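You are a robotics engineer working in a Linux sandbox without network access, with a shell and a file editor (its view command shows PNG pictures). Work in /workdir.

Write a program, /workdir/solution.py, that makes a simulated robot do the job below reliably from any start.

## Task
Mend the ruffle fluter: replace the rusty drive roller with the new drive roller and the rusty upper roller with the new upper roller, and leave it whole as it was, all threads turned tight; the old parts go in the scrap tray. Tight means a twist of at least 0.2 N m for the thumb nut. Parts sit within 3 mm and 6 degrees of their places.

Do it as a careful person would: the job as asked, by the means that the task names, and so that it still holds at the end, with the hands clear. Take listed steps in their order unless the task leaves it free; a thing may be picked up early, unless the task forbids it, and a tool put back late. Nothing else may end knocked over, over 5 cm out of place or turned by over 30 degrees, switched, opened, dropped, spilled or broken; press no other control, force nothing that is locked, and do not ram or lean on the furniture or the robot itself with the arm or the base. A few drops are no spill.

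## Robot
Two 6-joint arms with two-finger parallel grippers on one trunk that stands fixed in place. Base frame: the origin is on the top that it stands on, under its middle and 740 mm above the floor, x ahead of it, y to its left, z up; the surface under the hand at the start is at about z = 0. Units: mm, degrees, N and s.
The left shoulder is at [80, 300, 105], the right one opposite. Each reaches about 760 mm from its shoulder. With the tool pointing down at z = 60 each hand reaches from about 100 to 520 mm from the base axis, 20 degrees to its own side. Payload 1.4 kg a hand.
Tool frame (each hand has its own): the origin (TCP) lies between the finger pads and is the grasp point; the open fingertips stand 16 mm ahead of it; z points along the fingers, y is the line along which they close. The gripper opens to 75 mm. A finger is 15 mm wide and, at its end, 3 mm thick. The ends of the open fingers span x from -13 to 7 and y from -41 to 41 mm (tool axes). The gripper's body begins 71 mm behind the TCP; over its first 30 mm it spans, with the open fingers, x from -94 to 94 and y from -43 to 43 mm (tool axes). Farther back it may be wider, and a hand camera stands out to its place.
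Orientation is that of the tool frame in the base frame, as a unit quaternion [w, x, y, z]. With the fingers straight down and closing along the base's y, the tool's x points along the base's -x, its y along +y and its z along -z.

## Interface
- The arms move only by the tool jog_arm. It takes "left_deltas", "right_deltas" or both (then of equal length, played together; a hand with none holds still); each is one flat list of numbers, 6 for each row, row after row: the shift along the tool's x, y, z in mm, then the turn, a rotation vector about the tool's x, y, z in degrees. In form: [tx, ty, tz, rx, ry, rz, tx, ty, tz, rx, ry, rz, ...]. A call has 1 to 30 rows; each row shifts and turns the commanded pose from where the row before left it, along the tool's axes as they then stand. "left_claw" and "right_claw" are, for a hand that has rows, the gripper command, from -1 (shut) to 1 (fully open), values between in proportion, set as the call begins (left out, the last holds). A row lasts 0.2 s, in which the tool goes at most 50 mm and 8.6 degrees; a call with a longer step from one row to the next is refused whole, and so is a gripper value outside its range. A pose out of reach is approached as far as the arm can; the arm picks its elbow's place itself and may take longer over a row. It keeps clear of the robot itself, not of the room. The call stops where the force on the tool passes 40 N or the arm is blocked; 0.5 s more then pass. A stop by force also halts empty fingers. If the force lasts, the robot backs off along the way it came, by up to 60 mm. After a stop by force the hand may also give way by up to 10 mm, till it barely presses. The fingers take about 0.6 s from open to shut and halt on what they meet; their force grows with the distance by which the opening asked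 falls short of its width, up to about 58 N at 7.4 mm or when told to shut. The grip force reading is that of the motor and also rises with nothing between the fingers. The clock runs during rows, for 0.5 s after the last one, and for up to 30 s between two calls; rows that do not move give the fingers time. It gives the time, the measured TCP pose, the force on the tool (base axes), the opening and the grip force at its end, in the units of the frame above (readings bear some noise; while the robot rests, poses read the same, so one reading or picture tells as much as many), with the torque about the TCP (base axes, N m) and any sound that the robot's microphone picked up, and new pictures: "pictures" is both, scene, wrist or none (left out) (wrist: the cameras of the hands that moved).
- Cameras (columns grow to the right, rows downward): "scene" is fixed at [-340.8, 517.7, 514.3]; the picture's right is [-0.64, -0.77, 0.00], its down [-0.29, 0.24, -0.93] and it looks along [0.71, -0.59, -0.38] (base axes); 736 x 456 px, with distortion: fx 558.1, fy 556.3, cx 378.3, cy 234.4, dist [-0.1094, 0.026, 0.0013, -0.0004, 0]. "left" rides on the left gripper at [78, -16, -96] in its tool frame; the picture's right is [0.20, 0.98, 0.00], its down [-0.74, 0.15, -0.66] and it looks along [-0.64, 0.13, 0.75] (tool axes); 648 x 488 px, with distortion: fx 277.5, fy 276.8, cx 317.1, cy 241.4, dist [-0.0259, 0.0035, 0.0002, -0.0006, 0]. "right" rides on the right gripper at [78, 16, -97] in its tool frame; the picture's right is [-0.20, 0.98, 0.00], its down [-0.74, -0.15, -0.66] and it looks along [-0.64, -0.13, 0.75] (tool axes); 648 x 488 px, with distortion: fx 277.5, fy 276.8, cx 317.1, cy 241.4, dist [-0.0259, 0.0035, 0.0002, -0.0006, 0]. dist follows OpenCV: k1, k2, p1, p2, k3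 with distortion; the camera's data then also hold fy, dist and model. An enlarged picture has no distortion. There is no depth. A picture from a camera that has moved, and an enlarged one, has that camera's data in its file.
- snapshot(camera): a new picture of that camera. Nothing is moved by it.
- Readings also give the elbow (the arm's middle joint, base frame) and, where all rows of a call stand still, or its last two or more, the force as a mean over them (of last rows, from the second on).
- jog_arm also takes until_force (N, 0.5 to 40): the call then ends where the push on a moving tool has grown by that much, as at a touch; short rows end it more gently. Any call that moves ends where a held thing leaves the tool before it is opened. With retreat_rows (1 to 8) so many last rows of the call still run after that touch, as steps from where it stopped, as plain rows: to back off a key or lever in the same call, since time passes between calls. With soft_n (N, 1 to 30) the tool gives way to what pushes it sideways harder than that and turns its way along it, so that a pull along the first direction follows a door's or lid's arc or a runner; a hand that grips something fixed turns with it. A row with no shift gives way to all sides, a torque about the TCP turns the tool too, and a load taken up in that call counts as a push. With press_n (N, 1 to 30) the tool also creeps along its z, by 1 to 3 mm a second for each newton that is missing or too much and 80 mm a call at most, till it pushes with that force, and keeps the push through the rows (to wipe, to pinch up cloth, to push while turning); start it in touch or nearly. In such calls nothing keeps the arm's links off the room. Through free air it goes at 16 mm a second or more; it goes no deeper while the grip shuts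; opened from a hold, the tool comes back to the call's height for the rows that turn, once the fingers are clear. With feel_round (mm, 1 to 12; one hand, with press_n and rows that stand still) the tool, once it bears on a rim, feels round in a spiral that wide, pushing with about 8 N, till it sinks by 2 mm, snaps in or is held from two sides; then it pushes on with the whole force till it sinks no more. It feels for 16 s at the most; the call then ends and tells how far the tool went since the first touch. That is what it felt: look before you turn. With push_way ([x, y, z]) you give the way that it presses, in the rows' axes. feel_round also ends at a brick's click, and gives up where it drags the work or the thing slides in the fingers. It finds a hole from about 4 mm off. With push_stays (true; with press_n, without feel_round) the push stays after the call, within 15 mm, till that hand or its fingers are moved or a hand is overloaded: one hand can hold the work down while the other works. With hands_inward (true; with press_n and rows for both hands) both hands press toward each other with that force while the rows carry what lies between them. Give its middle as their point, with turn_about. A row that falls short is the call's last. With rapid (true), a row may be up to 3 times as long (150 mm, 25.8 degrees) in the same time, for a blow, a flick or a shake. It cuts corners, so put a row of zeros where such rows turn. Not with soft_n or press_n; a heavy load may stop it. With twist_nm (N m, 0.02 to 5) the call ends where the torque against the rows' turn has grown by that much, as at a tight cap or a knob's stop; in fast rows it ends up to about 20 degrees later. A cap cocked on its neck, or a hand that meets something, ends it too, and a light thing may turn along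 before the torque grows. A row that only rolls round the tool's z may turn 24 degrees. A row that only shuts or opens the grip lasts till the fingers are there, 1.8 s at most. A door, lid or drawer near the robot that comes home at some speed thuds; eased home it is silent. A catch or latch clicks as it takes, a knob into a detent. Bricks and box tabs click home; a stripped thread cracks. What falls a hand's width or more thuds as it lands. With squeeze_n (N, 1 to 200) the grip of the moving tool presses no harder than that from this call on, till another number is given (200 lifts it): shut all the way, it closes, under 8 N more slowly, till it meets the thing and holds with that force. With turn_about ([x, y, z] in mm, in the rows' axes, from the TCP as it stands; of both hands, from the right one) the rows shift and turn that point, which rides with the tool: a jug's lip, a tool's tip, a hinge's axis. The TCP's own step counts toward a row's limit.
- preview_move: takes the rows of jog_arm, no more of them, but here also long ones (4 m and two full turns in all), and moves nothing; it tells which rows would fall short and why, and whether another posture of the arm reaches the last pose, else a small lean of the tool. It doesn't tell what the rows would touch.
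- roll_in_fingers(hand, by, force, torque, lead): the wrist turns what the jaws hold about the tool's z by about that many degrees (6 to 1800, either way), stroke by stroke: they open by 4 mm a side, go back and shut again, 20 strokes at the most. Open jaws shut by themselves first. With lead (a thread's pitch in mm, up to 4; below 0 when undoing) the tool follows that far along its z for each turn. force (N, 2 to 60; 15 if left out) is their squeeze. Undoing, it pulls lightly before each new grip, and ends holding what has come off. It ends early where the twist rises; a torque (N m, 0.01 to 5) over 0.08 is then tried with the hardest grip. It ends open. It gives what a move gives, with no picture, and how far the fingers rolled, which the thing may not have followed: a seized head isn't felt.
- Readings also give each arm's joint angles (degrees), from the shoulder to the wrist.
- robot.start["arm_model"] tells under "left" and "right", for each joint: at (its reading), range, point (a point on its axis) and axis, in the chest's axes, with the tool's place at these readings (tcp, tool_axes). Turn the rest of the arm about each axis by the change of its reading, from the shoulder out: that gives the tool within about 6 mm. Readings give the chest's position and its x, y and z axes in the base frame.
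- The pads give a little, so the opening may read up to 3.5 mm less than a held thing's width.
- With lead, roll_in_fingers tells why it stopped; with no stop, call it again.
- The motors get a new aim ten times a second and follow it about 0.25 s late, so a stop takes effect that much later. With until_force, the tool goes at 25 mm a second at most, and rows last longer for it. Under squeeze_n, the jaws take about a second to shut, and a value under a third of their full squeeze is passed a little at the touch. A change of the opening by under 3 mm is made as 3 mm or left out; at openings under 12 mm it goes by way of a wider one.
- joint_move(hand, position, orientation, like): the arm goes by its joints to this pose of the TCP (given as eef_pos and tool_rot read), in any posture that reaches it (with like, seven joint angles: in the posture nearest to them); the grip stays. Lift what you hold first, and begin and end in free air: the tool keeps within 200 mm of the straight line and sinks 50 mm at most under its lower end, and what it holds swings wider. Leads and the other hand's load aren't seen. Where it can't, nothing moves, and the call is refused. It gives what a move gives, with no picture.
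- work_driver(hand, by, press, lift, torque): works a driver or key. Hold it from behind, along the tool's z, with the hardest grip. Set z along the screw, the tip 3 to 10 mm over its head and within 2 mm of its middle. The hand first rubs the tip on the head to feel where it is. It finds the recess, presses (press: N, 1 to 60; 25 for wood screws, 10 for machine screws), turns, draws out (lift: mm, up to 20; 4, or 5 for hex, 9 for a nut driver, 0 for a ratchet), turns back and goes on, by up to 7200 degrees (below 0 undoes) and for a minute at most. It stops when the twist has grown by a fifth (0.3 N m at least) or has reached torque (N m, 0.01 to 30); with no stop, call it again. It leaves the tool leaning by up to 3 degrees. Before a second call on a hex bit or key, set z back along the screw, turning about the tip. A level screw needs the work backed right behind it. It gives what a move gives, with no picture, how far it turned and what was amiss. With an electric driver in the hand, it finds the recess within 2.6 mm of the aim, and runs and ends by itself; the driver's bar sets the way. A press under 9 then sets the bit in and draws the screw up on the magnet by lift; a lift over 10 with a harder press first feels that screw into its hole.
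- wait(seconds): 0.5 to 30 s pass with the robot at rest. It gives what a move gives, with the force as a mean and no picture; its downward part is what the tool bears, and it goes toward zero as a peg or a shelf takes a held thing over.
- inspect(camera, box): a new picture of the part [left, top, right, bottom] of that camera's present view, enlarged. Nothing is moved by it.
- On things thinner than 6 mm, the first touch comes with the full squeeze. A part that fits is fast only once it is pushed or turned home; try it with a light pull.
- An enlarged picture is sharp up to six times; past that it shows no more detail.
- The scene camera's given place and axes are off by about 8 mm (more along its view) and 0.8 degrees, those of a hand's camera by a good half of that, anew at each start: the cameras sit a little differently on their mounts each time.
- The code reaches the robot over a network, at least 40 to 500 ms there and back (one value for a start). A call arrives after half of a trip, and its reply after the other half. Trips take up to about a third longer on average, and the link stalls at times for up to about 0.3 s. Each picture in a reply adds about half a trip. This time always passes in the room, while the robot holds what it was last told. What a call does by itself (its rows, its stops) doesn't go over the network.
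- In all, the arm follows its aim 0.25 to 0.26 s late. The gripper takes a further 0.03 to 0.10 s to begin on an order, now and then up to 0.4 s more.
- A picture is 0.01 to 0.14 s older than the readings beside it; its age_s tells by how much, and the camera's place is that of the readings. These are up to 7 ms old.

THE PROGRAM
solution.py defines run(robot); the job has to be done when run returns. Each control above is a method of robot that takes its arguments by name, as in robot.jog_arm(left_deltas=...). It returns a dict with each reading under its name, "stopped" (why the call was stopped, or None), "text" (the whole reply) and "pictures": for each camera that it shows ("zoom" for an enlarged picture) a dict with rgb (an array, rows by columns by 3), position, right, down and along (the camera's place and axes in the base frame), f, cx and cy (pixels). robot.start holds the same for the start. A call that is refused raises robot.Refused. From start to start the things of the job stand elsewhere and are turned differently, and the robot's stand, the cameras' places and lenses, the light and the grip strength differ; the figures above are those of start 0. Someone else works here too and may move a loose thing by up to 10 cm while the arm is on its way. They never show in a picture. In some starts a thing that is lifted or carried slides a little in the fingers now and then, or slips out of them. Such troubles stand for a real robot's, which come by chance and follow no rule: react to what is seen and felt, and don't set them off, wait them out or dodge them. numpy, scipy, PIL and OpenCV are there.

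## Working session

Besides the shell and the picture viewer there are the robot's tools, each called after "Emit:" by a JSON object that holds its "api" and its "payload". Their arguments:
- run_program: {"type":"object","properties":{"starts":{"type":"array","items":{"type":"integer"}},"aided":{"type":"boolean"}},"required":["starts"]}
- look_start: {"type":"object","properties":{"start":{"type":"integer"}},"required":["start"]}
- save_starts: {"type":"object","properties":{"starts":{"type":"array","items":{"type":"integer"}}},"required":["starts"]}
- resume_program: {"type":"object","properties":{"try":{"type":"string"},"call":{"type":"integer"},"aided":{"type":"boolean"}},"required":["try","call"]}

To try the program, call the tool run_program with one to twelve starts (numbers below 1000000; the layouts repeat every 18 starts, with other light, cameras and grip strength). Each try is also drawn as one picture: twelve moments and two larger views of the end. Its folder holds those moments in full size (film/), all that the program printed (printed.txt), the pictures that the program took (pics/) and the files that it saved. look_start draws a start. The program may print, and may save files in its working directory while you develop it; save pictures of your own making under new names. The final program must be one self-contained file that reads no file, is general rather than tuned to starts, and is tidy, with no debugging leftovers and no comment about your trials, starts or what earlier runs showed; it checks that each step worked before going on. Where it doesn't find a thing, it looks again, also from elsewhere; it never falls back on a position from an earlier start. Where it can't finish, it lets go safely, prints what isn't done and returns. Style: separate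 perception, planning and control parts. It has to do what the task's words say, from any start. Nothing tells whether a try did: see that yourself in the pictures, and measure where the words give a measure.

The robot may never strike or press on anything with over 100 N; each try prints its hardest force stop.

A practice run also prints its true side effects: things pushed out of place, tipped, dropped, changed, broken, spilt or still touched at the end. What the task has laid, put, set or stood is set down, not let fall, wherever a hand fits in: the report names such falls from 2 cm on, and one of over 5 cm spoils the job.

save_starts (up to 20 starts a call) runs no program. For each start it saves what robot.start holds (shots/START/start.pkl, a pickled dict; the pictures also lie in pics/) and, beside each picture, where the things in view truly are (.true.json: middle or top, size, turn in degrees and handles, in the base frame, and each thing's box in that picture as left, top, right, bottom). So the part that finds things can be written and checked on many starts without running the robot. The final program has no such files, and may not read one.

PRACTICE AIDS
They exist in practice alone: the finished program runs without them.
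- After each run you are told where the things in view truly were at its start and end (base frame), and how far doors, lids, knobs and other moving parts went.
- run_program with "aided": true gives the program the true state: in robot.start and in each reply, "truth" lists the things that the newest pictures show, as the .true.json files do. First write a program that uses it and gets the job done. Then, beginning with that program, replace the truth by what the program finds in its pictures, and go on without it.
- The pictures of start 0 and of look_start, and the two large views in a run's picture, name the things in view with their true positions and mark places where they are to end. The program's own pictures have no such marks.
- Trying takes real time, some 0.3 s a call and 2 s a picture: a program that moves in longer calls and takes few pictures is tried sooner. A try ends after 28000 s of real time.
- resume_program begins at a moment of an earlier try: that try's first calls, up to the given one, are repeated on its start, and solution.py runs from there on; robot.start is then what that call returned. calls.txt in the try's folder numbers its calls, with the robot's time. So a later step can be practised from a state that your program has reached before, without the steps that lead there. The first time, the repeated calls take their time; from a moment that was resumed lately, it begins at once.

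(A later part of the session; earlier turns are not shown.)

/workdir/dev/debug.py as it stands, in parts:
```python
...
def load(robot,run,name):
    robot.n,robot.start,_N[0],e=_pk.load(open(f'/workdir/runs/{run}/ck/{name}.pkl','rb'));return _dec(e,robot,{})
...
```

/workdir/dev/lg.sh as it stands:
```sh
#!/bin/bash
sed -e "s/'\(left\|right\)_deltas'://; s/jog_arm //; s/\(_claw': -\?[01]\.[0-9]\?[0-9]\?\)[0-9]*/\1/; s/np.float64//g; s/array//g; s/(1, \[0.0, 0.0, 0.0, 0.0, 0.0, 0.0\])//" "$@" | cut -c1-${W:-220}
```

Emit:
{"api": "run_program", "payload": {"starts": [26,27,28,34,36,37,38,39,40,41,42,43], "aided": true}}

```text
start 26: the program ran to its end; ended at 1110 s after 681 calls; force stops 0; side effects: none; picture: runs/027_start26/film.png
truly, at the start (base frame, mm): new drive roller middle [246.0, 302.0, 35.0], turned 168.0 degrees; new upper roller middle [327.0, 294.0, 35.0], turned 168.0 degrees; fluter yoke middle [310.0, 0.0, 101.0], turned -90.0 degrees; thumb nut middle [289.0, 74.0, 112.0], turned -90.0 degrees; thumb nut middle [331.0, -74.0, 112.0], turned -90.0 degrees; rusty drive roller middle [310.0, -10.0, 52.0], turned 179.0 degrees; rusty upper roller middle [310.0, 0.0, 80.0], turned -177.0 degrees; scrap tray top [310.0, -290.0, 4.0], turned -90.0 degrees; scrap tray middle [310.0, -290.0, 15.0], turned -90.0 degrees; roller cradle middle [287.0, 303.0, 19.0], turned -102.0 degrees; leaflet middle [591.0, -121.0, 133.0], turned -103.0 degrees; fabric remnant middle [345.0, 610.0, 15.0], turned -88.0 degrees; fabric remnant middle [345.0, -610.0, 15.0], turned -93.0 degrees; fabric remnant middle [625.0, 610.0, 15.0], turned -91.0 degrees; fabric remnant middle [625.0, -610.0, 15.0], turned -87.0 degrees
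truly, at the end (base frame, mm): new drive roller middle [310.0, -9.0, 52.0], turned -180.0 degrees; new upper roller middle [310.0, 0.0, 80.0], turned 0.0 degrees; fluter yoke middle [310.0, 0.0, 101.0], turned -90.0 degrees; thumb nut middle [289.0, 74.0, 112.0], turned -73.0 degrees; thumb nut middle [331.0, -74.0, 112.0], turned 172.0 degrees; rusty drive roller middle [282.0, -286.0, 22.0], turned 174.0 degrees; rusty upper roller middle [340.0, -300.0, 18.0], turned 165.0 degrees; scrap tray top [310.0, -290.0, 4.0], turned -90.0 degrees; roller cradle middle [286.0, 303.0, 19.0], turned -102.0 degrees; scrap tray middle [310.0, -290.0, 15.0], turned -90.0 degrees; fabric remnant middle [345.0, -610.0, 15.0], turned -93.0 degrees; fabric remnant middle [345.0, 610.0, 15.0], turned -88.0 degrees; notions box middle [80.0, 672.0, 60.0], turned 0.0 degrees; notions box middle [80.0, -672.0, 60.0], turned -180.0 degrees; leaflet middle [591.0, -121.0, 133.0], turned -103.0 degrees
The fluter is mended and the rusty rollers are in the scrap tray.

start 27: the program ran to its end; ended at 87 s after 73 calls; force stops 0; side effects: none; picture: runs/027_start27/film.png
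truly, at the start (base frame, mm): new drive roller middle [205.0, 201.0, 35.0], turned -156.0 degrees; new upper roller middle [274.0, 242.0, 35.0], turned -156.0 degrees; fluter yoke middle [310.0, 0.0, 101.0], turned -90.0 degrees; thumb nut middle [331.0, -74.0, 112.0], turned -90.0 degrees; rusty drive roller middle [310.0, -10.0, 52.0], turned 179.0 degrees; rusty upper roller middle [310.0, 0.0, 80.0], turned -177.0 degrees; scrap tray top [310.0, -290.0, 4.0], turned -90.0 degrees; scrap tray middle [310.0, -290.0, 15.0], turned -90.0 degrees; roller cradle middle [237.0, 226.0, 19.0], turned -66.0 degrees; leaflet middle [567.0, 99.0, 133.0], turned -79.0 degrees; fabric remnant middle [345.0, 610.0, 15.0], turned -88.0 degrees; fabric remnant middle [345.0, -610.0, 15.0], turned -93.0 degrees; fabric remnant middle [625.0, 610.0, 15.0], turned -91.0 degrees; fabric remnant middle [625.0, -610.0, 15.0], turned -87.0 degrees
truly, at the end (base frame, mm): new drive roller middle [205.0, 201.0, 35.0], turned -156.0 degrees; new upper roller middle [274.0, 242.0, 35.0], turned -156.0 degrees; fluter yoke middle [310.0, 0.0, 101.0], turned -90.0 degrees; thumb nut middle [289.0, 74.0, 112.0], turned -90.0 degrees; thumb nut middle [331.0, -74.0, 112.0], turned -90.0 degrees; rusty drive roller middle [310.0, -10.0, 52.0], turned 179.0 degrees; rusty upper roller middle [310.0, 0.0, 80.0], turned -177.0 degrees; scrap tray top [310.0, -290.0, 4.0], turned -90.0 degrees; scrap tray middle [310.0, -290.0, 15.0], turned -90.0 degrees; roller cradle middle [237.0, 226.0, 19.0], turned -66.0 degrees; fabric remnant middle [345.0, -610.0, 15.0], turned -93.0 degrees; fabric remnant middle [345.0, 610.0, 15.0], turned -88.0 degrees; notions box middle [80.0, -672.0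, 60.0], turned -180.0 degrees; notions box middle [80.0, 672.0, 60.0], turned 0.0 degrees; leaflet middle [567.0, 99.0, 133.0], turned -79.0 degrees; fabric remnant middle [625.0, -610.0, 15.0], turned -87.0 degrees
Stopped: the left arm was held up. Not done: find the fluter; find the new rollers and the tray; take off the left thumb nut; take off the right thumb nut; take off the yoke; scrap the rusty upper roller; scrap the rusty drive roller; fit the new drive roller; fit the new upper roller; fit the yoke; screw on the left thumb nut; screw on the right thumb nut; check the work.

start 28: the program ran to its end; ended at 1407 s after 681 calls; force stops 0; side effects: none; picture: runs/027_start28/film.png
truly, at the start (base frame, mm): new drive roller middle [274.0, 308.0, 35.0], turned 180.0 degrees; new upper roller middle [354.0, 317.0, 35.0], turned 180.0 degrees; fluter yoke middle [260.0, 50.0, 101.0], turned -90.0 degrees; thumb nut middle [239.0, 124.0, 112.0], turned -90.0 degrees; thumb nut middle [281.0, -24.0, 112.0], turned -90.0 degrees; rusty drive roller middle [260.0, 40.0, 52.0], turned 179.0 degrees; rusty upper roller middle [260.0, 50.0, 80.0], turned -177.0 degrees; roller cradle middle [313.0, 317.0, 19.0], turned -90.0 degrees; scrap tray middle [260.0, -240.0, 15.0], turned -90.0 degrees; leaflet middle [551.0, 125.0, 133.0], turned -95.0 degrees; fabric remnant middle [295.0, -560.0, 15.0], turned -93.0 degrees; fabric remnant middle [575.0, -560.0, 15.0], turned -87.0 degrees; fabric remnant middle [295.0, 660.0, 15.0], turned -88.0 degrees; fabric remnant middle [575.0, 660.0, 15.0], turned -91.0 degrees
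truly, at the end (base frame, mm): new drive roller middle [260.0, 40.0, 52.0], turned 180.0 degrees; new upper roller middle [260.0, 51.0, 80.0], turned 0.0 degrees; fluter yoke middle [261.0, 50.0, 101.0], turned -90.0 degrees; thumb nut middle [239.0, 124.0, 112.0], turned -139.0 degrees; thumb nut middle [281.0, -24.0, 112.0], turned -50.0 degrees; rusty drive roller middle [233.0, -236.0, 22.0], turned 175.0 degrees; rusty upper roller middle [294.0, -249.0, 18.0], turned -16.0 degrees; scrap tray top [260.0, -240.0, 4.0], turned -90.0 degrees; roller cradle middle [312.0, 317.0, 19.0], turned -90.0 degrees; scrap tray middle [260.0, -240.0, 15.0], turned -90.0 degrees; fabric remnant middle [295.0, -560.0, 15.0], turned -93.0 degrees; fabric remnant middle [295.0, 660.0, 15.0], turned -88.0 degrees; notions box middle [30.0, -622.0, 60.0], turned -180.0 degrees; fabric remnant middle [575.0, -560.0, 15.0], turned -87.0 degrees; leaflet middle [551.0, 125.0, 133.0], turned -95.0 degrees; notions box middle [30.0, 722.0, 60.0], turned 0.0 degrees
The fluter is mended and the rusty rollers are in the scrap tray.

start 34: the program ran to its end; ended at 1725 s after 858 calls; force stops 0; side effects: none; picture: runs/027_start34/film.png
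truly, at the start (base frame, mm): new drive roller middle [243.0, 156.0, 35.0], turned -145.0 degrees; new upper roller middle [302.0, 210.0, 35.0], turned -145.0 degrees; fluter yoke middle [260.0, -100.0, 101.0], turned -90.0 degrees; thumb nut middle [239.0, -26.0, 112.0], turned -90.0 degrees; rusty drive roller middle [260.0, -110.0, 52.0], turned 179.0 degrees; rusty upper roller middle [260.0, -100.0, 80.0], turned -177.0 degrees; scrap tray top [260.0, -390.0, 4.0], turned -90.0 degrees; roller cradle middle [269.0, 187.0, 19.0], turned -55.0 degrees; scrap tray middle [260.0, -390.0, 15.0], turned -90.0 degrees; fabric remnant middle [295.0, 510.0, 15.0], turned -88.0 degrees; fabric remnant middle [575.0, 510.0, 15.0], turned -91.0 degrees; leaflet middle [538.0, 2.0, 133.0], turned -87.0 degrees; fabric remnant middle [295.0, -710.0, 15.0], turned -93.0 degrees
truly, at the end (base frame, mm): new drive roller middle [260.0, -109.0, 52.0], turned 180.0 degrees; new upper roller middle [260.0, -99.0, 80.0], turned 180.0 degrees; fluter yoke middle [260.0, -99.0, 101.0], turned -90.0 degrees; thumb nut middle [239.0, -26.0, 112.0], turned -100.0 degrees; thumb nut middle [281.0, -174.0, 112.0], turned -93.0 degrees; rusty drive roller middle [237.0, -389.0, 22.0], turned 174.0 degrees; rusty upper roller middle [291.0, -398.0, 18.0], turned 164.0 degrees; scrap tray top [260.0, -390.0, 4.0], turned -90.0 degrees; scrap tray middle [260.0, -390.0, 15.0], turned -90.0 degrees; fabric remnant middle [295.0, 510.0, 15.0], turned -88.0 degrees; roller cradle middle [269.0, 187.0, 19.0], turned -55.0 degrees; notions box middle [30.0, 572.0, 60.0], turned 0.0 degrees; fabric remnant middle [295.0, -710.0, 15.0], turned -93.0 degrees; fabric remnant middle [575.0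, 510.0, 15.0], turned -91.0 degrees
The fluter is mended and the rusty rollers are in the scrap tray.

start 36: the program ran to its end; ended at 1044 s after 634 calls; force stops 0; side effects: none; picture: runs/027_start36/film.png
truly, at the start (base frame, mm): new drive roller middle [200.0, 175.0, 35.0], turned 168.0 degrees; new upper roller middle [280.0, 168.0, 35.0], turned 168.0 degrees; fluter yoke middle [310.0, -100.0, 101.0], turned -90.0 degrees; thumb nut middle [289.0, -26.0, 112.0], turned -90.0 degrees; thumb nut middle [331.0, -174.0, 112.0], turned -90.0 degrees; rusty drive roller middle [310.0, -110.0, 52.0], turned 179.0 degrees; rusty upper roller middle [310.0, -100.0, 80.0], turned -177.0 degrees; scrap tray top [310.0, -390.0, 4.0], turned -90.0 degrees; scrap tray middle [310.0, -390.0, 15.0], turned -90.0 degrees; roller cradle middle [240.0, 177.0, 19.0], turned -102.0 degrees; fabric remnant middle [345.0, 510.0, 15.0], turned -88.0 degrees; leaflet middle [579.0, -70.0, 133.0], turned -83.0 degrees; fabric remnant middle [625.0, 510.0, 15.0], turned -91.0 degrees; notions box middle [80.0, 572.0, 60.0], turned 0.0 degrees; fabric remnant middle [345.0, -710.0, 15.0], turned -93.0 degrees
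truly, at the end (base frame, mm): new drive roller middle [310.0, -110.0, 52.0], turned 180.0 degrees; new upper roller middle [310.0, -101.0, 80.0], turned 0.0 degrees; fluter yoke middle [310.0, -99.0, 101.0], turned -90.0 degrees; thumb nut middle [289.0, -26.0, 112.0], turned -91.0 degrees; thumb nut middle [331.0, -174.0, 112.0], turned -121.0 degrees; rusty drive roller middle [274.0, -387.0, 22.0], turned -32.0 degrees; rusty upper roller middle [339.0, -400.0, 18.0], turned 165.0 degrees; scrap tray top [310.0, -390.0, 4.0], turned -90.0 degrees; scrap tray middle [310.0, -390.0, 15.0], turned -90.0 degrees; fabric remnant middle [345.0, 510.0, 15.0], turned -88.0 degrees; roller cradle middle [234.0, 178.0, 19.0], turned -102.0 degrees; notions box middle [80.0, 572.0, 60.0], turned 0.0 degrees; fabric remnant middle [345.0, -710.0, 15.0], turned -93.0 degrees; fabric remnant middle [625.0, 510.0, 15.0], turned -91.0 degrees; notions box middle [80.0, -772.0, 60.0], turned -180.0 degrees
The fluter is mended and the rusty rollers are in the scrap tray.

start 37: the program ran to its end; ended at 1307 s after 715 calls; force stops 0; side effects: none; picture: runs/027_start37/film.png
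truly, at the start (base frame, mm): new drive roller middle [252.0, 243.0, 35.0], turned 174.0 degrees; new upper roller middle [332.0, 245.0, 35.0], turned 174.0 degrees; fluter yoke middle [310.0, -50.0, 101.0], turned -90.0 degrees; thumb nut middle [289.0, 24.0, 112.0], turned -90.0 degrees; thumb nut middle [331.0, -124.0, 112.0], turned -90.0 degrees; rusty drive roller middle [310.0, -60.0, 52.0], turned 179.0 degrees; rusty upper roller middle [310.0, -50.0, 80.0], turned -177.0 degrees; scrap tray top [310.0, -340.0, 4.0], turned -90.0 degrees; scrap tray middle [310.0, -340.0, 15.0], turned -90.0 degrees; roller cradle middle [292.0, 249.0, 19.0], turned -96.0 degrees; fabric remnant middle [345.0, 560.0, 15.0], turned -88.0 degrees; leaflet middle [611.0, -85.0, 133.0], turned -101.0 degrees; fabric remnant middle [625.0, 560.0, 15.0], turned -91.0 degrees; fabric remnant middle [345.0, -660.0, 15.0], turned -93.0 degrees; fabric remnant middle [625.0, -660.0, 15.0], turned -87.0 degrees
truly, at the end (base frame, mm): new drive roller middle [310.0, -59.0, 52.0], turned 180.0 degrees; new upper roller middle [310.0, -49.0, 80.0], turned 180.0 degrees; fluter yoke middle [310.0, -50.0, 101.0], turned -90.0 degrees; thumb nut middle [289.0, 24.0, 112.0], turned -178.0 degrees; thumb nut middle [331.0, -124.0, 112.0], turned -122.0 degrees; rusty drive roller middle [275.0, -332.0, 22.0], turned -24.0 degrees; rusty upper roller middle [339.0, -350.0, 18.0], turned -15.0 degrees; scrap tray top [310.0, -340.0, 4.0], turned -90.0 degrees; scrap tray middle [310.0, -340.0, 15.0], turned -90.0 degrees; roller cradle middle [291.0, 249.0, 19.0], turned -96.0 degrees; fabric remnant middle [345.0, 560.0, 15.0], turned -88.0 degrees; notions box middle [80.0, 622.0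, 60.0], turned 0.0 degrees; fabric remnant middle [345.0, -660.0, 15.0], turned -93.0 degrees; fabric remnant middle [625.0, 560.0, 15.0], turned -91.0 degrees
The fluter is mended and the rusty rollers are in the scrap tray.

start 38: the program ran to its end; ended at 1071 s after 608 calls; force stops 0; side effects: none; picture: runs/027_start38/film.png
truly, at the start (base frame, mm): new drive roller middle [268.0, 170.0, 35.0], turned -175.0 degrees; new upper roller middle [346.0, 187.0, 35.0], turned -175.0 degrees; fluter yoke middle [310.0, -100.0, 101.0], turned -90.0 degrees; thumb nut middle [289.0, -26.0, 112.0], turned -90.0 degrees; thumb nut middle [331.0, -174.0, 112.0], turned -90.0 degrees; rusty drive roller middle [310.0, -110.0, 52.0], turned 179.0 degrees; rusty upper roller middle [310.0, -100.0, 80.0], turned -177.0 degrees; scrap tray top [310.0, -390.0, 4.0], turned -90.0 degrees; scrap tray middle [310.0, -390.0, 15.0], turned -90.0 degrees; roller cradle middle [306.0, 184.0, 19.0], turned -85.0 degrees; leaflet middle [593.0, -181.0, 133.0], turned -97.0 degrees; fabric remnant middle [345.0, 510.0, 15.0], turned -88.0 degrees; fabric remnant middle [625.0, 510.0, 15.0], turned -91.0 degrees; notions box middle [80.0, 572.0, 60.0], turned 0.0 degrees; fabric remnant middle [345.0, -710.0, 15.0], turned -93.0 degrees
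truly, at the end (base frame, mm): new drive roller middle [310.0, -109.0, 52.0], turned -180.0 degrees; new upper roller middle [310.0, -99.0, 80.0], turned -180.0 degrees; fluter yoke middle [309.0, -101.0, 101.0], turned -90.0 degrees; thumb nut middle [289.0, -26.0, 112.0], turned -120.0 degrees; thumb nut middle [331.0, -174.0, 112.0], turned -124.0 degrees; rusty drive roller middle [271.0, -387.0, 22.0], turned -23.0 degrees; rusty upper roller middle [339.0, -399.0, 18.0], turned 165.0 degrees; scrap tray top [310.0, -390.0, 4.0], turned -90.0 degrees; scrap tray middle [310.0, -390.0, 15.0], turned -90.0 degrees; fabric remnant middle [345.0, 510.0, 15.0], turned -88.0 degrees; roller cradle middle [305.0, 184.0, 19.0], turned -85.0 degrees; notions box middle [80.0, 572.0, 60.0], turned 0.0 degrees; fabric remnant middle [345.0, -710.0, 15.0], turned -93.0 degrees; leaflet middle [593.0, -181.0, 133.0], turned -97.0 degrees; fabric remnant middle [625.0, 510.0, 15.0], turned -91.0 degrees; notions box middle [80.0, -772.0, 60.0], turned -180.0 degrees
The fluter is mended and the rusty rollers are in the scrap tray.

start 39: the program ran to its end; ended at 1446 s after 727 calls; force stops 0; side effects: none; picture: runs/027_start39/film.png
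truly, at the start (base frame, mm): new drive roller middle [210.0, 189.0, 35.0], turned 174.0 degrees; new upper roller middle [290.0, 191.0, 35.0], turned 174.0 degrees; fluter yoke middle [310.0, -50.0, 101.0], turned -90.0 degrees; thumb nut middle [289.0, 24.0, 112.0], turned -90.0 degrees; thumb nut middle [331.0, -124.0, 112.0], turned -90.0 degrees; rusty drive roller middle [310.0, -60.0, 52.0], turned 179.0 degrees; rusty upper roller middle [310.0, -50.0, 80.0], turned -177.0 degrees; scrap tray top [310.0, -340.0, 4.0], turned -90.0 degrees; scrap tray middle [310.0, -340.0, 15.0], turned -90.0 degrees; roller cradle middle [250.0, 195.0, 19.0], turned -96.0 degrees; leaflet middle [507.0, 78.0, 133.0], turned -89.0 degrees; fabric remnant middle [345.0, 560.0, 15.0], turned -88.0 degrees; fabric remnant middle [625.0, 560.0, 15.0], turned -91.0 degrees; fabric remnant middle [345.0, -660.0, 15.0], turned -93.0 degrees; fabric remnant middle [625.0, -660.0, 15.0], turned -87.0 degrees
truly, at the end (base frame, mm): new drive roller middle [310.0, -59.0, 52.0], turned 180.0 degrees; new upper roller middle [310.0, -49.0, 80.0], turned 180.0 degrees; fluter yoke middle [311.0, -50.0, 101.0], turned -90.0 degrees; thumb nut middle [289.0, 24.0, 112.0], turned -58.0 degrees; thumb nut middle [331.0, -124.0, 112.0], turned -131.0 degrees; rusty drive roller middle [279.0, -334.0, 22.0], turned -28.0 degrees; rusty upper roller middle [344.0, -349.0, 18.0], turned 166.0 degrees; scrap tray top [310.0, -340.0, 4.0], turned -90.0 degrees; scrap tray middle [310.0, -340.0, 15.0], turned -90.0 degrees; fabric remnant middle [345.0, 560.0, 15.0], turned -88.0 degrees; roller cradle middle [248.0, 195.0, 19.0], turned -96.0 degrees; fabric remnant middle [345.0, -660.0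, 15.0], turned -93.0 degrees; notions box middle [80.0, -722.0, 60.0], turned -180.0 degrees; leaflet middle [507.0, 78.0, 133.0], turned -89.0 degrees; fabric remnant middle [625.0, 560.0, 15.0], turned -91.0 degrees
The fluter is mended and the rusty rollers are in the scrap tray.

start 40: the program ran to its end; ended at 1221 s after 619 calls; force stops 0; side effects: none; picture: runs/027_start40/film.png
truly, at the start (base frame, mm): new drive roller middle [353.0, 344.0, 35.0], turned 171.0 degrees; new upper roller middle [434.0, 341.0, 35.0], turned 171.0 degrees; fluter yoke middle [310.0, 50.0, 101.0], turned -90.0 degrees; thumb nut middle [289.0, 124.0, 112.0], turned -90.0 degrees; thumb nut middle [331.0, -24.0, 112.0], turned -90.0 degrees; rusty drive roller middle [310.0, 40.0, 52.0], turned 179.0 degrees; rusty upper roller middle [310.0, 50.0, 80.0], turned -177.0 degrees; scrap tray top [310.0, -240.0, 4.0], turned -90.0 degrees; roller cradle middle [393.0, 348.0, 19.0], turned -99.0 degrees; scrap tray middle [310.0, -240.0, 15.0], turned -90.0 degrees; fabric remnant middle [345.0, -560.0, 15.0], turned -93.0 degrees; leaflet middle [616.0, -63.0, 133.0], turned -83.0 degrees; fabric remnant middle [625.0, -560.0, 15.0], turned -87.0 degrees; fabric remnant middle [345.0, 660.0, 15.0], turned -88.0 degrees; fabric remnant middle [625.0, 660.0, 15.0], turned -91.0 degrees
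truly, at the end (base frame, mm): new drive roller middle [310.0, 41.0, 52.0], turned 180.0 degrees; new upper roller middle [310.0, 51.0, 80.0], turned 0.0 degrees; fluter yoke middle [310.0, 51.0, 101.0], turned -90.0 degrees; thumb nut middle [289.0, 124.0, 112.0], turned -126.0 degrees; thumb nut middle [331.0, -24.0, 112.0], turned -122.0 degrees; rusty drive roller middle [284.0, -237.0, 22.0], turned 174.0 degrees; rusty upper roller middle [341.0, -252.0, 18.0], turned 165.0 degrees; scrap tray top [311.0, -240.0, 4.0], turned -90.0 degrees; roller cradle middle [393.0, 348.0, 19.0], turned -99.0 degrees; scrap tray middle [311.0, -240.0, 15.0], turned -90.0 degrees; fabric remnant middle [345.0, -560.0, 15.0], turned -93.0 degrees; fabric remnant middle [345.0, 660.0, 15.0], turned -88.0 degrees; notions box middle [80.0, -622.0, 60.0], turned -180.0 degrees; notions box middle [80.0, 722.0, 60.0], turned 0.0 degrees; fabric remnant middle [625.0, -560.0, 15.0], turned -87.0 degrees
The fluter is mended and the rusty rollers are in the scrap tray.

start 41: the program ran to its end; ended at 1318 s after 764 calls; force stops 0; side effects: none; picture: runs/027_start41/film.png
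truly, at the start (base frame, mm): new drive roller middle [223.0, 221.0, 35.0], turned -145.0 degrees; new upper roller middle [284.0, 274.0, 35.0], turned -145.0 degrees; fluter yoke middle [260.0, -50.0, 101.0], turned -90.0 degrees; thumb nut middle [239.0, 24.0, 112.0], turned -90.0 degrees; thumb nut middle [281.0, -124.0, 112.0], turned -90.0 degrees; rusty drive roller middle [260.0, -60.0, 52.0], turned 179.0 degrees; rusty upper roller middle [260.0, -50.0, 80.0], turned -177.0 degrees; scrap tray top [260.0, -340.0, 4.0], turned -90.0 degrees; roller cradle middle [250.0, 251.0, 19.0], turned -55.0 degrees; scrap tray middle [260.0, -340.0, 15.0], turned -90.0 degrees; fabric remnant middle [295.0, 560.0, 15.0], turned -88.0 degrees; leaflet middle [573.0, -31.0, 133.0], turned -104.0 degrees; fabric remnant middle [575.0, 560.0, 15.0], turned -91.0 degrees; fabric remnant middle [295.0, -660.0, 15.0], turned -93.0 degrees; fabric remnant middle [575.0, -660.0, 15.0], turned -87.0 degrees
truly, at the end (base frame, mm): new drive roller middle [260.0, -59.0, 52.0], turned 180.0 degrees; new upper roller middle [260.0, -49.0, 80.0], turned 0.0 degrees; fluter yoke middle [261.0, -50.0, 101.0], turned -90.0 degrees; thumb nut middle [239.0, 24.0, 112.0], turned -72.0 degrees; thumb nut middle [281.0, -124.0, 112.0], turned -124.0 degrees; rusty drive roller middle [229.0, -335.0, 22.0], turned -27.0 degrees; rusty upper roller middle [290.0, -352.0, 18.0], turned -16.0 degrees; scrap tray top [260.0, -340.0, 4.0], turned -90.0 degrees; scrap tray middle [260.0, -340.0, 15.0], turned -90.0 degrees; roller cradle middle [249.0, 251.0, 19.0], turned -56.0 degrees; fabric remnant middle [295.0, 560.0, 15.0], turned -88.0 degrees; fabric remnant middle [295.0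, -660.0, 15.0], turned -93.0 degrees; notions box middle [30.0, 622.0, 60.0], turned 0.0 degrees; fabric remnant middle [575.0, 560.0, 15.0], turned -91.0 degrees; fabric remnant middle [575.0, -660.0, 15.0], turned -87.0 degrees
The fluter is mended and the rusty rollers are in the scrap tray.

start 42: the program ran to its end; ended at 1248 s after 721 calls; force stops 0; side effects: none; picture: runs/027_start42/film.png
truly, at the start (base frame, mm): new drive roller middle [290.0, 249.0, 35.0], turned -167.0 degrees; new upper roller middle [366.0, 277.0, 35.0], turned -167.0 degrees; fluter yoke middle [310.0, 0.0, 101.0], turned -90.0 degrees; thumb nut middle [289.0, 74.0, 112.0], turned -90.0 degrees; thumb nut middle [331.0, -74.0, 112.0], turned -90.0 degrees; rusty drive roller middle [310.0, -10.0, 52.0], turned 179.0 degrees; rusty upper roller middle [310.0, 0.0, 80.0], turned -177.0 degrees; scrap tray top [310.0, -290.0, 4.0], turned -90.0 degrees; roller cradle middle [326.0, 268.0, 19.0], turned -77.0 degrees; scrap tray middle [310.0, -290.0, 15.0], turned -90.0 degrees; leaflet middle [559.0, 47.0, 133.0], turned -95.0 degrees; fabric remnant middle [345.0, 610.0, 15.0], turned -88.0 degrees; fabric remnant middle [345.0, -610.0, 15.0], turned -93.0 degrees; fabric remnant middle [625.0, 610.0, 15.0], turned -91.0 degrees; fabric remnant middle [625.0, -610.0, 15.0], turned -87.0 degrees
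truly, at the end (base frame, mm): new drive roller middle [310.0, -9.0, 52.0], turned 180.0 degrees; new upper roller middle [310.0, 1.0, 80.0], turned -180.0 degrees; fluter yoke middle [310.0, 1.0, 101.0], turned -90.0 degrees; thumb nut middle [289.0, 74.0, 112.0], turned -123.0 degrees; thumb nut middle [331.0, -74.0, 112.0], turned -123.0 degrees; rusty drive roller middle [280.0, -287.0, 22.0], turned 176.0 degrees; rusty upper roller middle [339.0, -303.0, 18.0], turned -16.0 degrees; scrap tray top [310.0, -290.0, 4.0], turned -90.0 degrees; scrap tray middle [310.0, -290.0, 15.0], turned -90.0 degrees; roller cradle middle [327.0, 268.0, 19.0], turned -77.0 degrees; fabric remnant middle [345.0, -610.0, 15.0], turned -93.0 degrees; fabric remnant middle [345.0, 610.0, 15.0], turned -88.0 degrees; notions box middle [80.0, -672.0, 60.0], turned -180.0 degrees; notions box middle [80.0, 672.0, 60.0], turned 0.0 degrees; fabric remnant middle [625.0, -610.0, 15.0], turned -87.0 degrees; fabric remnant middle [625.0, 610.0, 15.0], turned -91.0 degrees
The fluter is mended and the rusty rollers are in the scrap tray.

start 43: the program ran to its end; ended at 1173 s after 679 calls; force stops 0; side effects: none; picture: runs/027_start43/film.png
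truly, at the start (base frame, mm): new drive roller middle [225.0, 270.0, 35.0], turned -145.0 degrees; new upper roller middle [285.0, 324.0, 35.0], turned -145.0 degrees; fluter yoke middle [260.0, 0.0, 101.0], turned -90.0 degrees; thumb nut middle [239.0, 74.0, 112.0], turned -90.0 degrees; thumb nut middle [281.0, -74.0, 112.0], turned -90.0 degrees; rusty drive roller middle [260.0, -10.0, 52.0], turned 179.0 degrees; rusty upper roller middle [260.0, 0.0, 80.0], turned -177.0 degrees; scrap tray top [260.0, -290.0, 4.0], turned -90.0 degrees; roller cradle middle [252.0, 300.0, 19.0], turned -55.0 degrees; scrap tray middle [260.0, -290.0, 15.0], turned -90.0 degrees; leaflet middle [539.0, 108.0, 133.0], turned -91.0 degrees; fabric remnant middle [295.0, 610.0, 15.0], turned -88.0 degrees; fabric remnant middle [295.0, -610.0, 15.0], turned -93.0 degrees; fabric remnant middle [575.0, -610.0, 15.0], turned -87.0 degrees; fabric remnant middle [575.0, 610.0, 15.0], turned -91.0 degrees
truly, at the end (base frame, mm): new drive roller middle [260.0, -10.0, 52.0], turned 180.0 degrees; new upper roller middle [260.0, 1.0, 80.0], turned -180.0 degrees; fluter yoke middle [260.0, 0.0, 101.0], turned -91.0 degrees; thumb nut middle [239.0, 74.0, 112.0], turned -107.0 degrees; thumb nut middle [281.0, -74.0, 112.0], turned -123.0 degrees; rusty drive roller middle [227.0, -282.0, 22.0], turned -28.0 degrees; rusty upper roller middle [288.0, -300.0, 18.0], turned -16.0 degrees; scrap tray top [260.0, -290.0, 4.0], turned -90.0 degrees; scrap tray middle [260.0, -290.0, 15.0], turned -90.0 degrees; roller cradle middle [228.0, 286.0, 19.0], turned -52.0 degrees; fabric remnant middle [295.0, 610.0, 15.0], turned -88.0 degrees; fabric remnant middle [295.0, -610.0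, 15.0], turned -93.0 degrees; notions box middle [30.0, -672.0, 60.0], turned -180.0 degrees; fabric remnant middle [575.0, -610.0, 15.0], turned -87.0 degrees; leaflet middle [539.0, 108.0, 133.0], turned -91.0 degrees; fabric remnant middle [575.0, 610.0, 15.0], turned -91.0 degrees
The fluter is mended and the rusty rollers are in the scrap tray.
```

```bash
cd /workdir && for r in runs/027_*; do echo $r; grep -n "!!" $r/log.txt | cut -c1-150 | head -8; done; W=200 dev/lg.sh runs/027_start27/log.txt | head -30
```

```text
runs/027_start26
runs/027_start27
16:!! withdraw the left arm was held up call 11
25:!! withdraw the left arm was held up call 16
34:!! withdraw the left arm was held up call 21
43:!! withdraw the left arm was held up call 26
52:!! withdraw the left arm was held up call 31
61:!! withdraw the left arm was held up call 36
81:!! withdraw the left arm was held up call 50
90:!! withdraw the left arm was held up call 55
runs/027_start28
runs/027_start34
187:!! pulls_off a part slipped from the left hand call 121
202:!! expect the left thumb nut is not where it was call 129
298:!! expect the left thumb nut is not where it was call 151
396:!! expect the left thumb nut is not where it was call 174
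492:!! expect the left thumb nut is not where it was call 196
620:!! expect the left thumb nut is not where it was call 227
804:!! set_down the yoke does not get down call 330
1075:!! expect the left thumb nut is not where it was call 489
runs/027_start36
runs/027_start37
runs/027_start38
runs/027_start39
203:!! hover a part slipped from the left hand call 131
621:!! reach_for the right hand does not get to the left thumb nut call 384
runs/027_start40
runs/027_start41
549:!! seat the new drive roller lies badly in the hand call 349
627:!! expect the new upper roller is not where it was call 392
runs/027_start42
542:!! seat the new drive roller lies badly in the hand call 346
runs/027_start43
501:!! expect the new upper roller is not where it was call 318
>> find_fluter
  fit1 score 0.97 n164 f346 d[ 1.2  5.5 -4.7 -0.5 -0.   0.1] sd[0.2 0.1 0.3 0.2 0.2 0.2] 0.0s
>>> withdraw left
  #2 t2.9 { (10, [130.5, 105.1, -83.8, -1.9, -1.9, 0.4])} -> p[270.5, 398.1, 179.8] F[3.3, 0.3, 1.7] M[-0.03, -0.06, 0.02] op75.0 g0.1  
  fit2 score 0.98 n164 f344 d[ 4.3  3.7 -6.5  0.1  0.  -0.1] sd[0.1 0.1 0.3 0.2 0.2 0.2] 0.0s
>>> withdraw right
  #4 t5.8 { (10, [132.1, -105.1, -69.9, 1.8, -2.6, -0.4])} -> p[268.8, -400.0, 178.7] F[4.6, -0.2, 2.9] M[0.01, -0.03, -0.06] op75.0 g0.0  
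  #5 t10.4 { (19, [-29.2, -384.8, -4.7, 11.8, -9.6, -1.3])} -> p[291.7, 19.1, 198.4] F[0.9, -0.5, 0.5] M[0.11, 0.04, -0.05] op75.0 g0.0  
  fit3 score 0.79 n707 f278 d[ 7.5 -3.2  7.8 -2.7 -5.  -1.1] sd[0.1 0.1 0.2 0.1 0.1 0.1] 4.0s
  #7 t14.2 { (3, [-7.6, -0.1, 15.2, -4.6, 4.2, 13.3])} -> p[309.0, 7.2, 185.6] F[-4.0, 4.9, -5.1] M[-0.27, -0.15, 0.03] op75.0 g0.1  
  fit4 score 0.79 n684 f278 d[-3.1  1.4  0.3  0.2  0.5 -0.1] sd[0.1 0.1 0.2 0.1 0.1 0.1] 2.1s
  #9 t18.4 { (11, [4.9, 5.2, -3.7, 0.8, 1.0, 70.4])} -> p[305.7, 6.6, 181.8] F[-0.7, 2.0, -3.9] M[-0.33, -0.16, 0.05] op75.0 g0.0  
  fit5 score 0.69 n644 f278 d[-3.  -2.9  0.1 -0.1  0.2 -0.4] sd[0.1 0.1 0.2 0.1 0.1 0.1] 1.0s
>>>> withdraw left
  #11 t20.7 { (21, [337.8, 272.3, -21.7, -4.5, 10.0, -81.3])} -> p[324.5, 38.6, 185.7] F[2.8, -3.6, 1.6] M[-0.26, -0.19, -0.03] op75.0 g0.0  left hand out of reach, approached as far as the arm can: r
!! withdraw the left arm was held up call 11
>> free_hand
  #12 t21.5 { } -> p[324.5, 38.6, 185.6] F[3.4, -3.1, 0.7] M[-0.25, -0.17, -0.02] op75.0 g0.0  
  #13 t22.3 {'left_claw': 1.0,  } -> p[324.5, 38.6, 185.6] F[3.6, -3.5, 1.8] M[-0.23, -0.18, -0.03] op75.0 g0.0  
  #14 t23.1 { (1, [0.0, -0.0, 0.0, 0.0, 0.0, -0.0])} -> p[324.5, 38.7, 185.7] F[3.0, -4.2, 1.2] M[-0.23, -0.21, -0.05] op75.0 g0.1  
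>> find_fluter
  fit6 score 0.69 n164 f334 d[ 1.5  5.2 -5.6 -0.4 -0.   0. ] sd[0.2 0.2 0.5 0.2 0.2 0.3] 0.7s
>>> withdraw left
  #16 t25.6 { (20, [309.7, 241.8, -11.2, -1.1, 10.9, -77.4])} -> p[356.1, 143.1, 189.7] F[7.9, -5.0, 4.1] M[-0.16, -0.2, -0.08] op75.0 g0.1  left hand out of reach, approached as far as the arm can: r
!! withdraw the left arm was held up call 16
>> free_hand
  #17 t26.4 { } -> p[355.6, 142.8, 189.4] F[1.7, -1.2, 0.2] M[-0.17, -0.23, -0.01] op75.0 g0.0  
  #18 t27.2 {'left_claw': 1.0,  } -> p[355.6, 142.8, 189.4] F[1.7, -1.7, -0.9] M[-0.18, -0.29, 0.0] op75.0 g0.0  
  #19 t28.0 { } -> p[355.6, 142.8, 189.4] F[2.0, -1.4, 0.0] M[-0.14, -0.25, -0.02] op75.0 g0.1  
>> find_fluter
```

```bash
cd /workdir && grep "out of reach" runs/027_start27/log.txt | sed 's/.*g0\.[0-9]//' | cut -c1-400 | head -3; python3 - <<'E'
import pickle
for n in (9,11,16,21):
    name,kw,o=pickle.load(open(f'/workdir/runs/027_start27/rec/{n:04d}.pkl','rb'));print(n,o['left_joint angles'],o['left_eef_pos'],o['right_joint angles'],o['right_eef_pos'])
E
grep -c "out of reach" runs/027_*/log.txt | tr '\n' ' '
```

```text
  left hand out of reach, approached as far as the arm can: row 3 (row 3: joint 4 at its end (1 is at the shoulder); short by 17.0 mm and 3.0 degrees)
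  left hand out of reach, approached as far as the arm can: row 6 (row 6: joint 4 at its end (1 is at the shoulder); short by 24.0 mm and 4.0 degrees)
  left hand out of reach, approached as far as the arm can: row 6 (row 6: joint 4 at its end (1 is at the shoulder); short by 10.0 mm and 2.0 degrees)
9 [54.0, 26.1, 0.0, 58.6, 84.4, 91.6, -29.2] [305.7, 6.6, 181.8] [-21.4, -0.8, 0.0, 92.9, 86.0, 90.5, -21.4] [268.3, -400.1, 178.4]
11 [48.7, 23.7, 0.0, 61.2, 84.4, 91.7, -28.4] [324.5, 38.6, 185.7] [-21.4, -0.8, 0.0, 93.0, 86.0, 90.5, -21.4] [268.0, -400.3, 178.6]
16 [32.2, 16.6, 0.0, 70.0, 84.6, 91.9, -26.9] [356.1, 143.1, 189.7] [-21.4, -0.8, 0.0, 93.0, 86.0, 90.5, -21.4] [267.8, -400.4, 178.5]
21 [14.3, 10.1, 0.0, 78.4, 85.1, 91.8, -25.6] [353.9, 250.1, 189.1] [-21.4, -0.9, 0.0, 93.0, 86.0, 90.5, -21.4] [267.6, -400.4, 178.5]
runs/027_start26/log.txt:0 runs/027_start27/log.txt:11 runs/027_start28/log.txt:0 runs/027_start34/log.txt:0 runs/027_start36/log.txt:0 runs/027_start37/log.txt:0 runs/027_start38/log.txt:0 runs/027_start39/log.txt:0 runs/027_start40/log.txt:0 runs/027_start41/log.txt:0 runs/027_start42/log.txt:0 runs/027_start43/log.txt:0 
```

View /workdir/runs/027_start27/film.png

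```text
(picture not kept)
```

```bash
cd /workdir/dev && cat > t29.py <<'E'
import pickle,glob,numpy as np
np.set_printoptions(precision=1,suppress=True)
def walk(e,out):
    if isinstance(e,tuple) and e and e[0]=='@obj':
        if e[2]=='Belief': out.append(dict(e[3])['state'][1][:6])
        for a,v in e[3]: walk(v,out)
    elif isinstance(e,tuple) and e and e[0] in('@seq','@nt'):
        for v in e[2]: walk(v,out)
for r in sorted(glob.glob('/workdir/runs/02[57]_*')):
    c=sorted(glob.glob(r+'/ck/*.pkl'),key=lambda f:int(f.split('/')[-1][:-4]))
    if not c: continue
    out=[];walk(pickle.load(open(c[-1],'rb'))[3],out);J={'left':[],'right':[]}
    for f in glob.glob(r+'/rec/*.pkl'):
        o=pickle.load(open(f,'rb'))[2]
        for h in J:
            if h+'_joint angles' in o: J[h].append(o[h+'_joint angles'])
    print(r[-11:],*[f"{b} max4 {np.max(J[h],0)[4]} roll {np.min(J[h],0)[6]:.0f}..{np.max(J[h],0)[6]:.0f} |" for b,h in zip(out,J)])
E
python3 t29.py
```

```text
025_start19 [ 0.5  0.9 -1.5 -0.8  1.3  1.9] max4 90.0 roll -87..102 | [ 0.5  0.  -0.2  2.1  3.3  0.8] max4 86.9 roll -86..87 |
025_start20 [ 2.   1.2 -1.1  1.2  2.9 -0.5] max4 88.9 roll -84..82 | [ 1.7 -0.6  0.6  3.2  2.2  2.4] max4 86.8 roll -93..80 |
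025_start21 [ 0.6  0.8 -0.3  2.7  2.9  2.2] max4 87.2 roll -82..88 | [ 0.3  0.8 -0.8  4.6 -0.7  0.8] max4 86.8 roll -83..88 |
025_start22 [-0.  -0.4  0.   0.1  1.   0.4] max4 86.9 roll -108..90 | [ 0.9  1.1 -1.1  2.8  0.4  1.1] max4 87.6 roll -87..87 |
025_start23 [-0.4  0.6 -1.5 -2.7  2.3  0.6] max4 87.1 roll -92..80 | [-0.4  1.6 -1.3  1.2 -1.7 -0.7] max4 86.8 roll -90..77 |
025_start24 [ 0.3  0.5 -1.3  0.   2.2  2.4] max4 86.8 roll -88..81 | [-0.5  1.  -1.2  0.5 -0.2 -1.4] max4 87.2 roll -90..82 |
025_start25 [ 0.3  0.2 -0.7 -2.6  0.8 -0. ] max4 87.2 roll -80..88 | [-0.1  1.1 -0.6 -1.2  1.1  3. ] max4 86.8 roll -88..81 |
025_start26 [ 0.8  0.6 -1.7 -2.9  1.3 -3.7] max4 87.0 roll -86..86 | [-0.7  0.5 -1.1 -2.  -1.8 -1.5] max4 88.9 roll -93..82 |
025_start27 [-0.5  0.1  0.5  5.  -0.9  1.6] max4 86.0 roll -84..84 | [ 1.5  0.3  0.6 -0.8  1.5  2.1] max4 86.8 roll -94..78 |
025_start28 [ 0.1  0.3 -0.3  2.  -1.2  1.5] max4 86.8 roll -94..82 | [-1.6  0.9 -0.6  2.3  2.2  1.1] max4 87.3 roll -79..91 |
025_start30 [ 0.4  0.5 -0.2  0.1  0.8 -2.7] max4 86.9 roll -108..84 | [ 0.2  1.3 -0.8  1.9 -1.2 -2. ] max4 87.1 roll -76..114 |
025_start34 [ 1.   0.5 -1.6  1.5  3.2  0.6] max4 87.2 roll -87..87 | [ 1.  -0.3 -0.  -0.3  0.6 -0.9] max4 86.9 roll -91..83 |
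027_start26 [ 1.3  0.1 -1.2 -3.   1.4 -3.4] max4 86.9 roll -100..88 | [-0.4  0.5 -1.  -2.  -1.8 -1.4] max4 87.5 roll -73..72 |
027_start28 [ 0.  -0.7  0.3  2.3 -1.3  2.2] max4 87.3 roll -94..82 | [-1.3  0.5 -0.5  2.3  2.1  0.9] max4 86.9 roll -80..106 |
027_start34 [ 1.2  0.8 -1.5  1.8  3.1  0.8] max4 87.6 roll -88..102 | [ 0.1 -0.4 -0.4  0.3  0.2 -1. ] max4 86.8 roll -88..110 |
027_start36 [ 0.9  1.8 -1.3 -0.7  1.1 -4.6] max4 86.6 roll -69..63 | [ 0.3  0.2 -0.8  0.9  0.8 -3.9] max4 87.1 roll -88..95 |
027_start37 [ 1.   0.6 -1.6 -1.8  1.2  1.6] max4 87.5 roll -87..70 | [ 0.9 -0.1 -0.4  2.7  3.3  0.7] max4 86.8 roll -84..87 |
027_start38 [ 1.8  2.3 -2.2  1.   3.1 -1.1] max4 88.1 roll -64..46 | [ 1.2 -0.1  0.2  3.4  2.4  2.7] max4 87.0 roll -93..89 |
027_start39 [ 1.3  0.4 -0.7  2.6  3.3  2.1] max4 87.0 roll -83..90 | [ 0.4  0.   0.2  4.1 -0.4  1.7] max4 86.7 roll -84..88 |
027_start40 [ 0.9 -0.2 -0.2 -0.   1.7  1.2] max4 86.6 roll -109..90 | [ 0.4  0.2 -0.3  1.8  0.   0.8] max4 87.5 roll -88..88 |
027_start41 [ 0.7  0.8 -1.8 -2.2  2.3  0.4] max4 87.3 roll -84..82 | [ 0.3  0.7 -0.2  0.8 -1.3  0.5] max4 86.9 roll -90..77 |
027_start42 [-0.1  0.4 -1.   0.2  1.7  1.6] max4 86.9 roll -89..83 | [-0.4  0.1 -0.8 -0.3 -0.4 -1.2] max4 87.2 roll -91..83 |
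027_start43 [ 0.2  0.5 -1.2 -2.8  0.6  0.4] max4 87.3 roll -81..90 | [ 0.7  0.6 -0.3 -1.3  0.9  2.5] max4 86.8 roll -88..84 |
```

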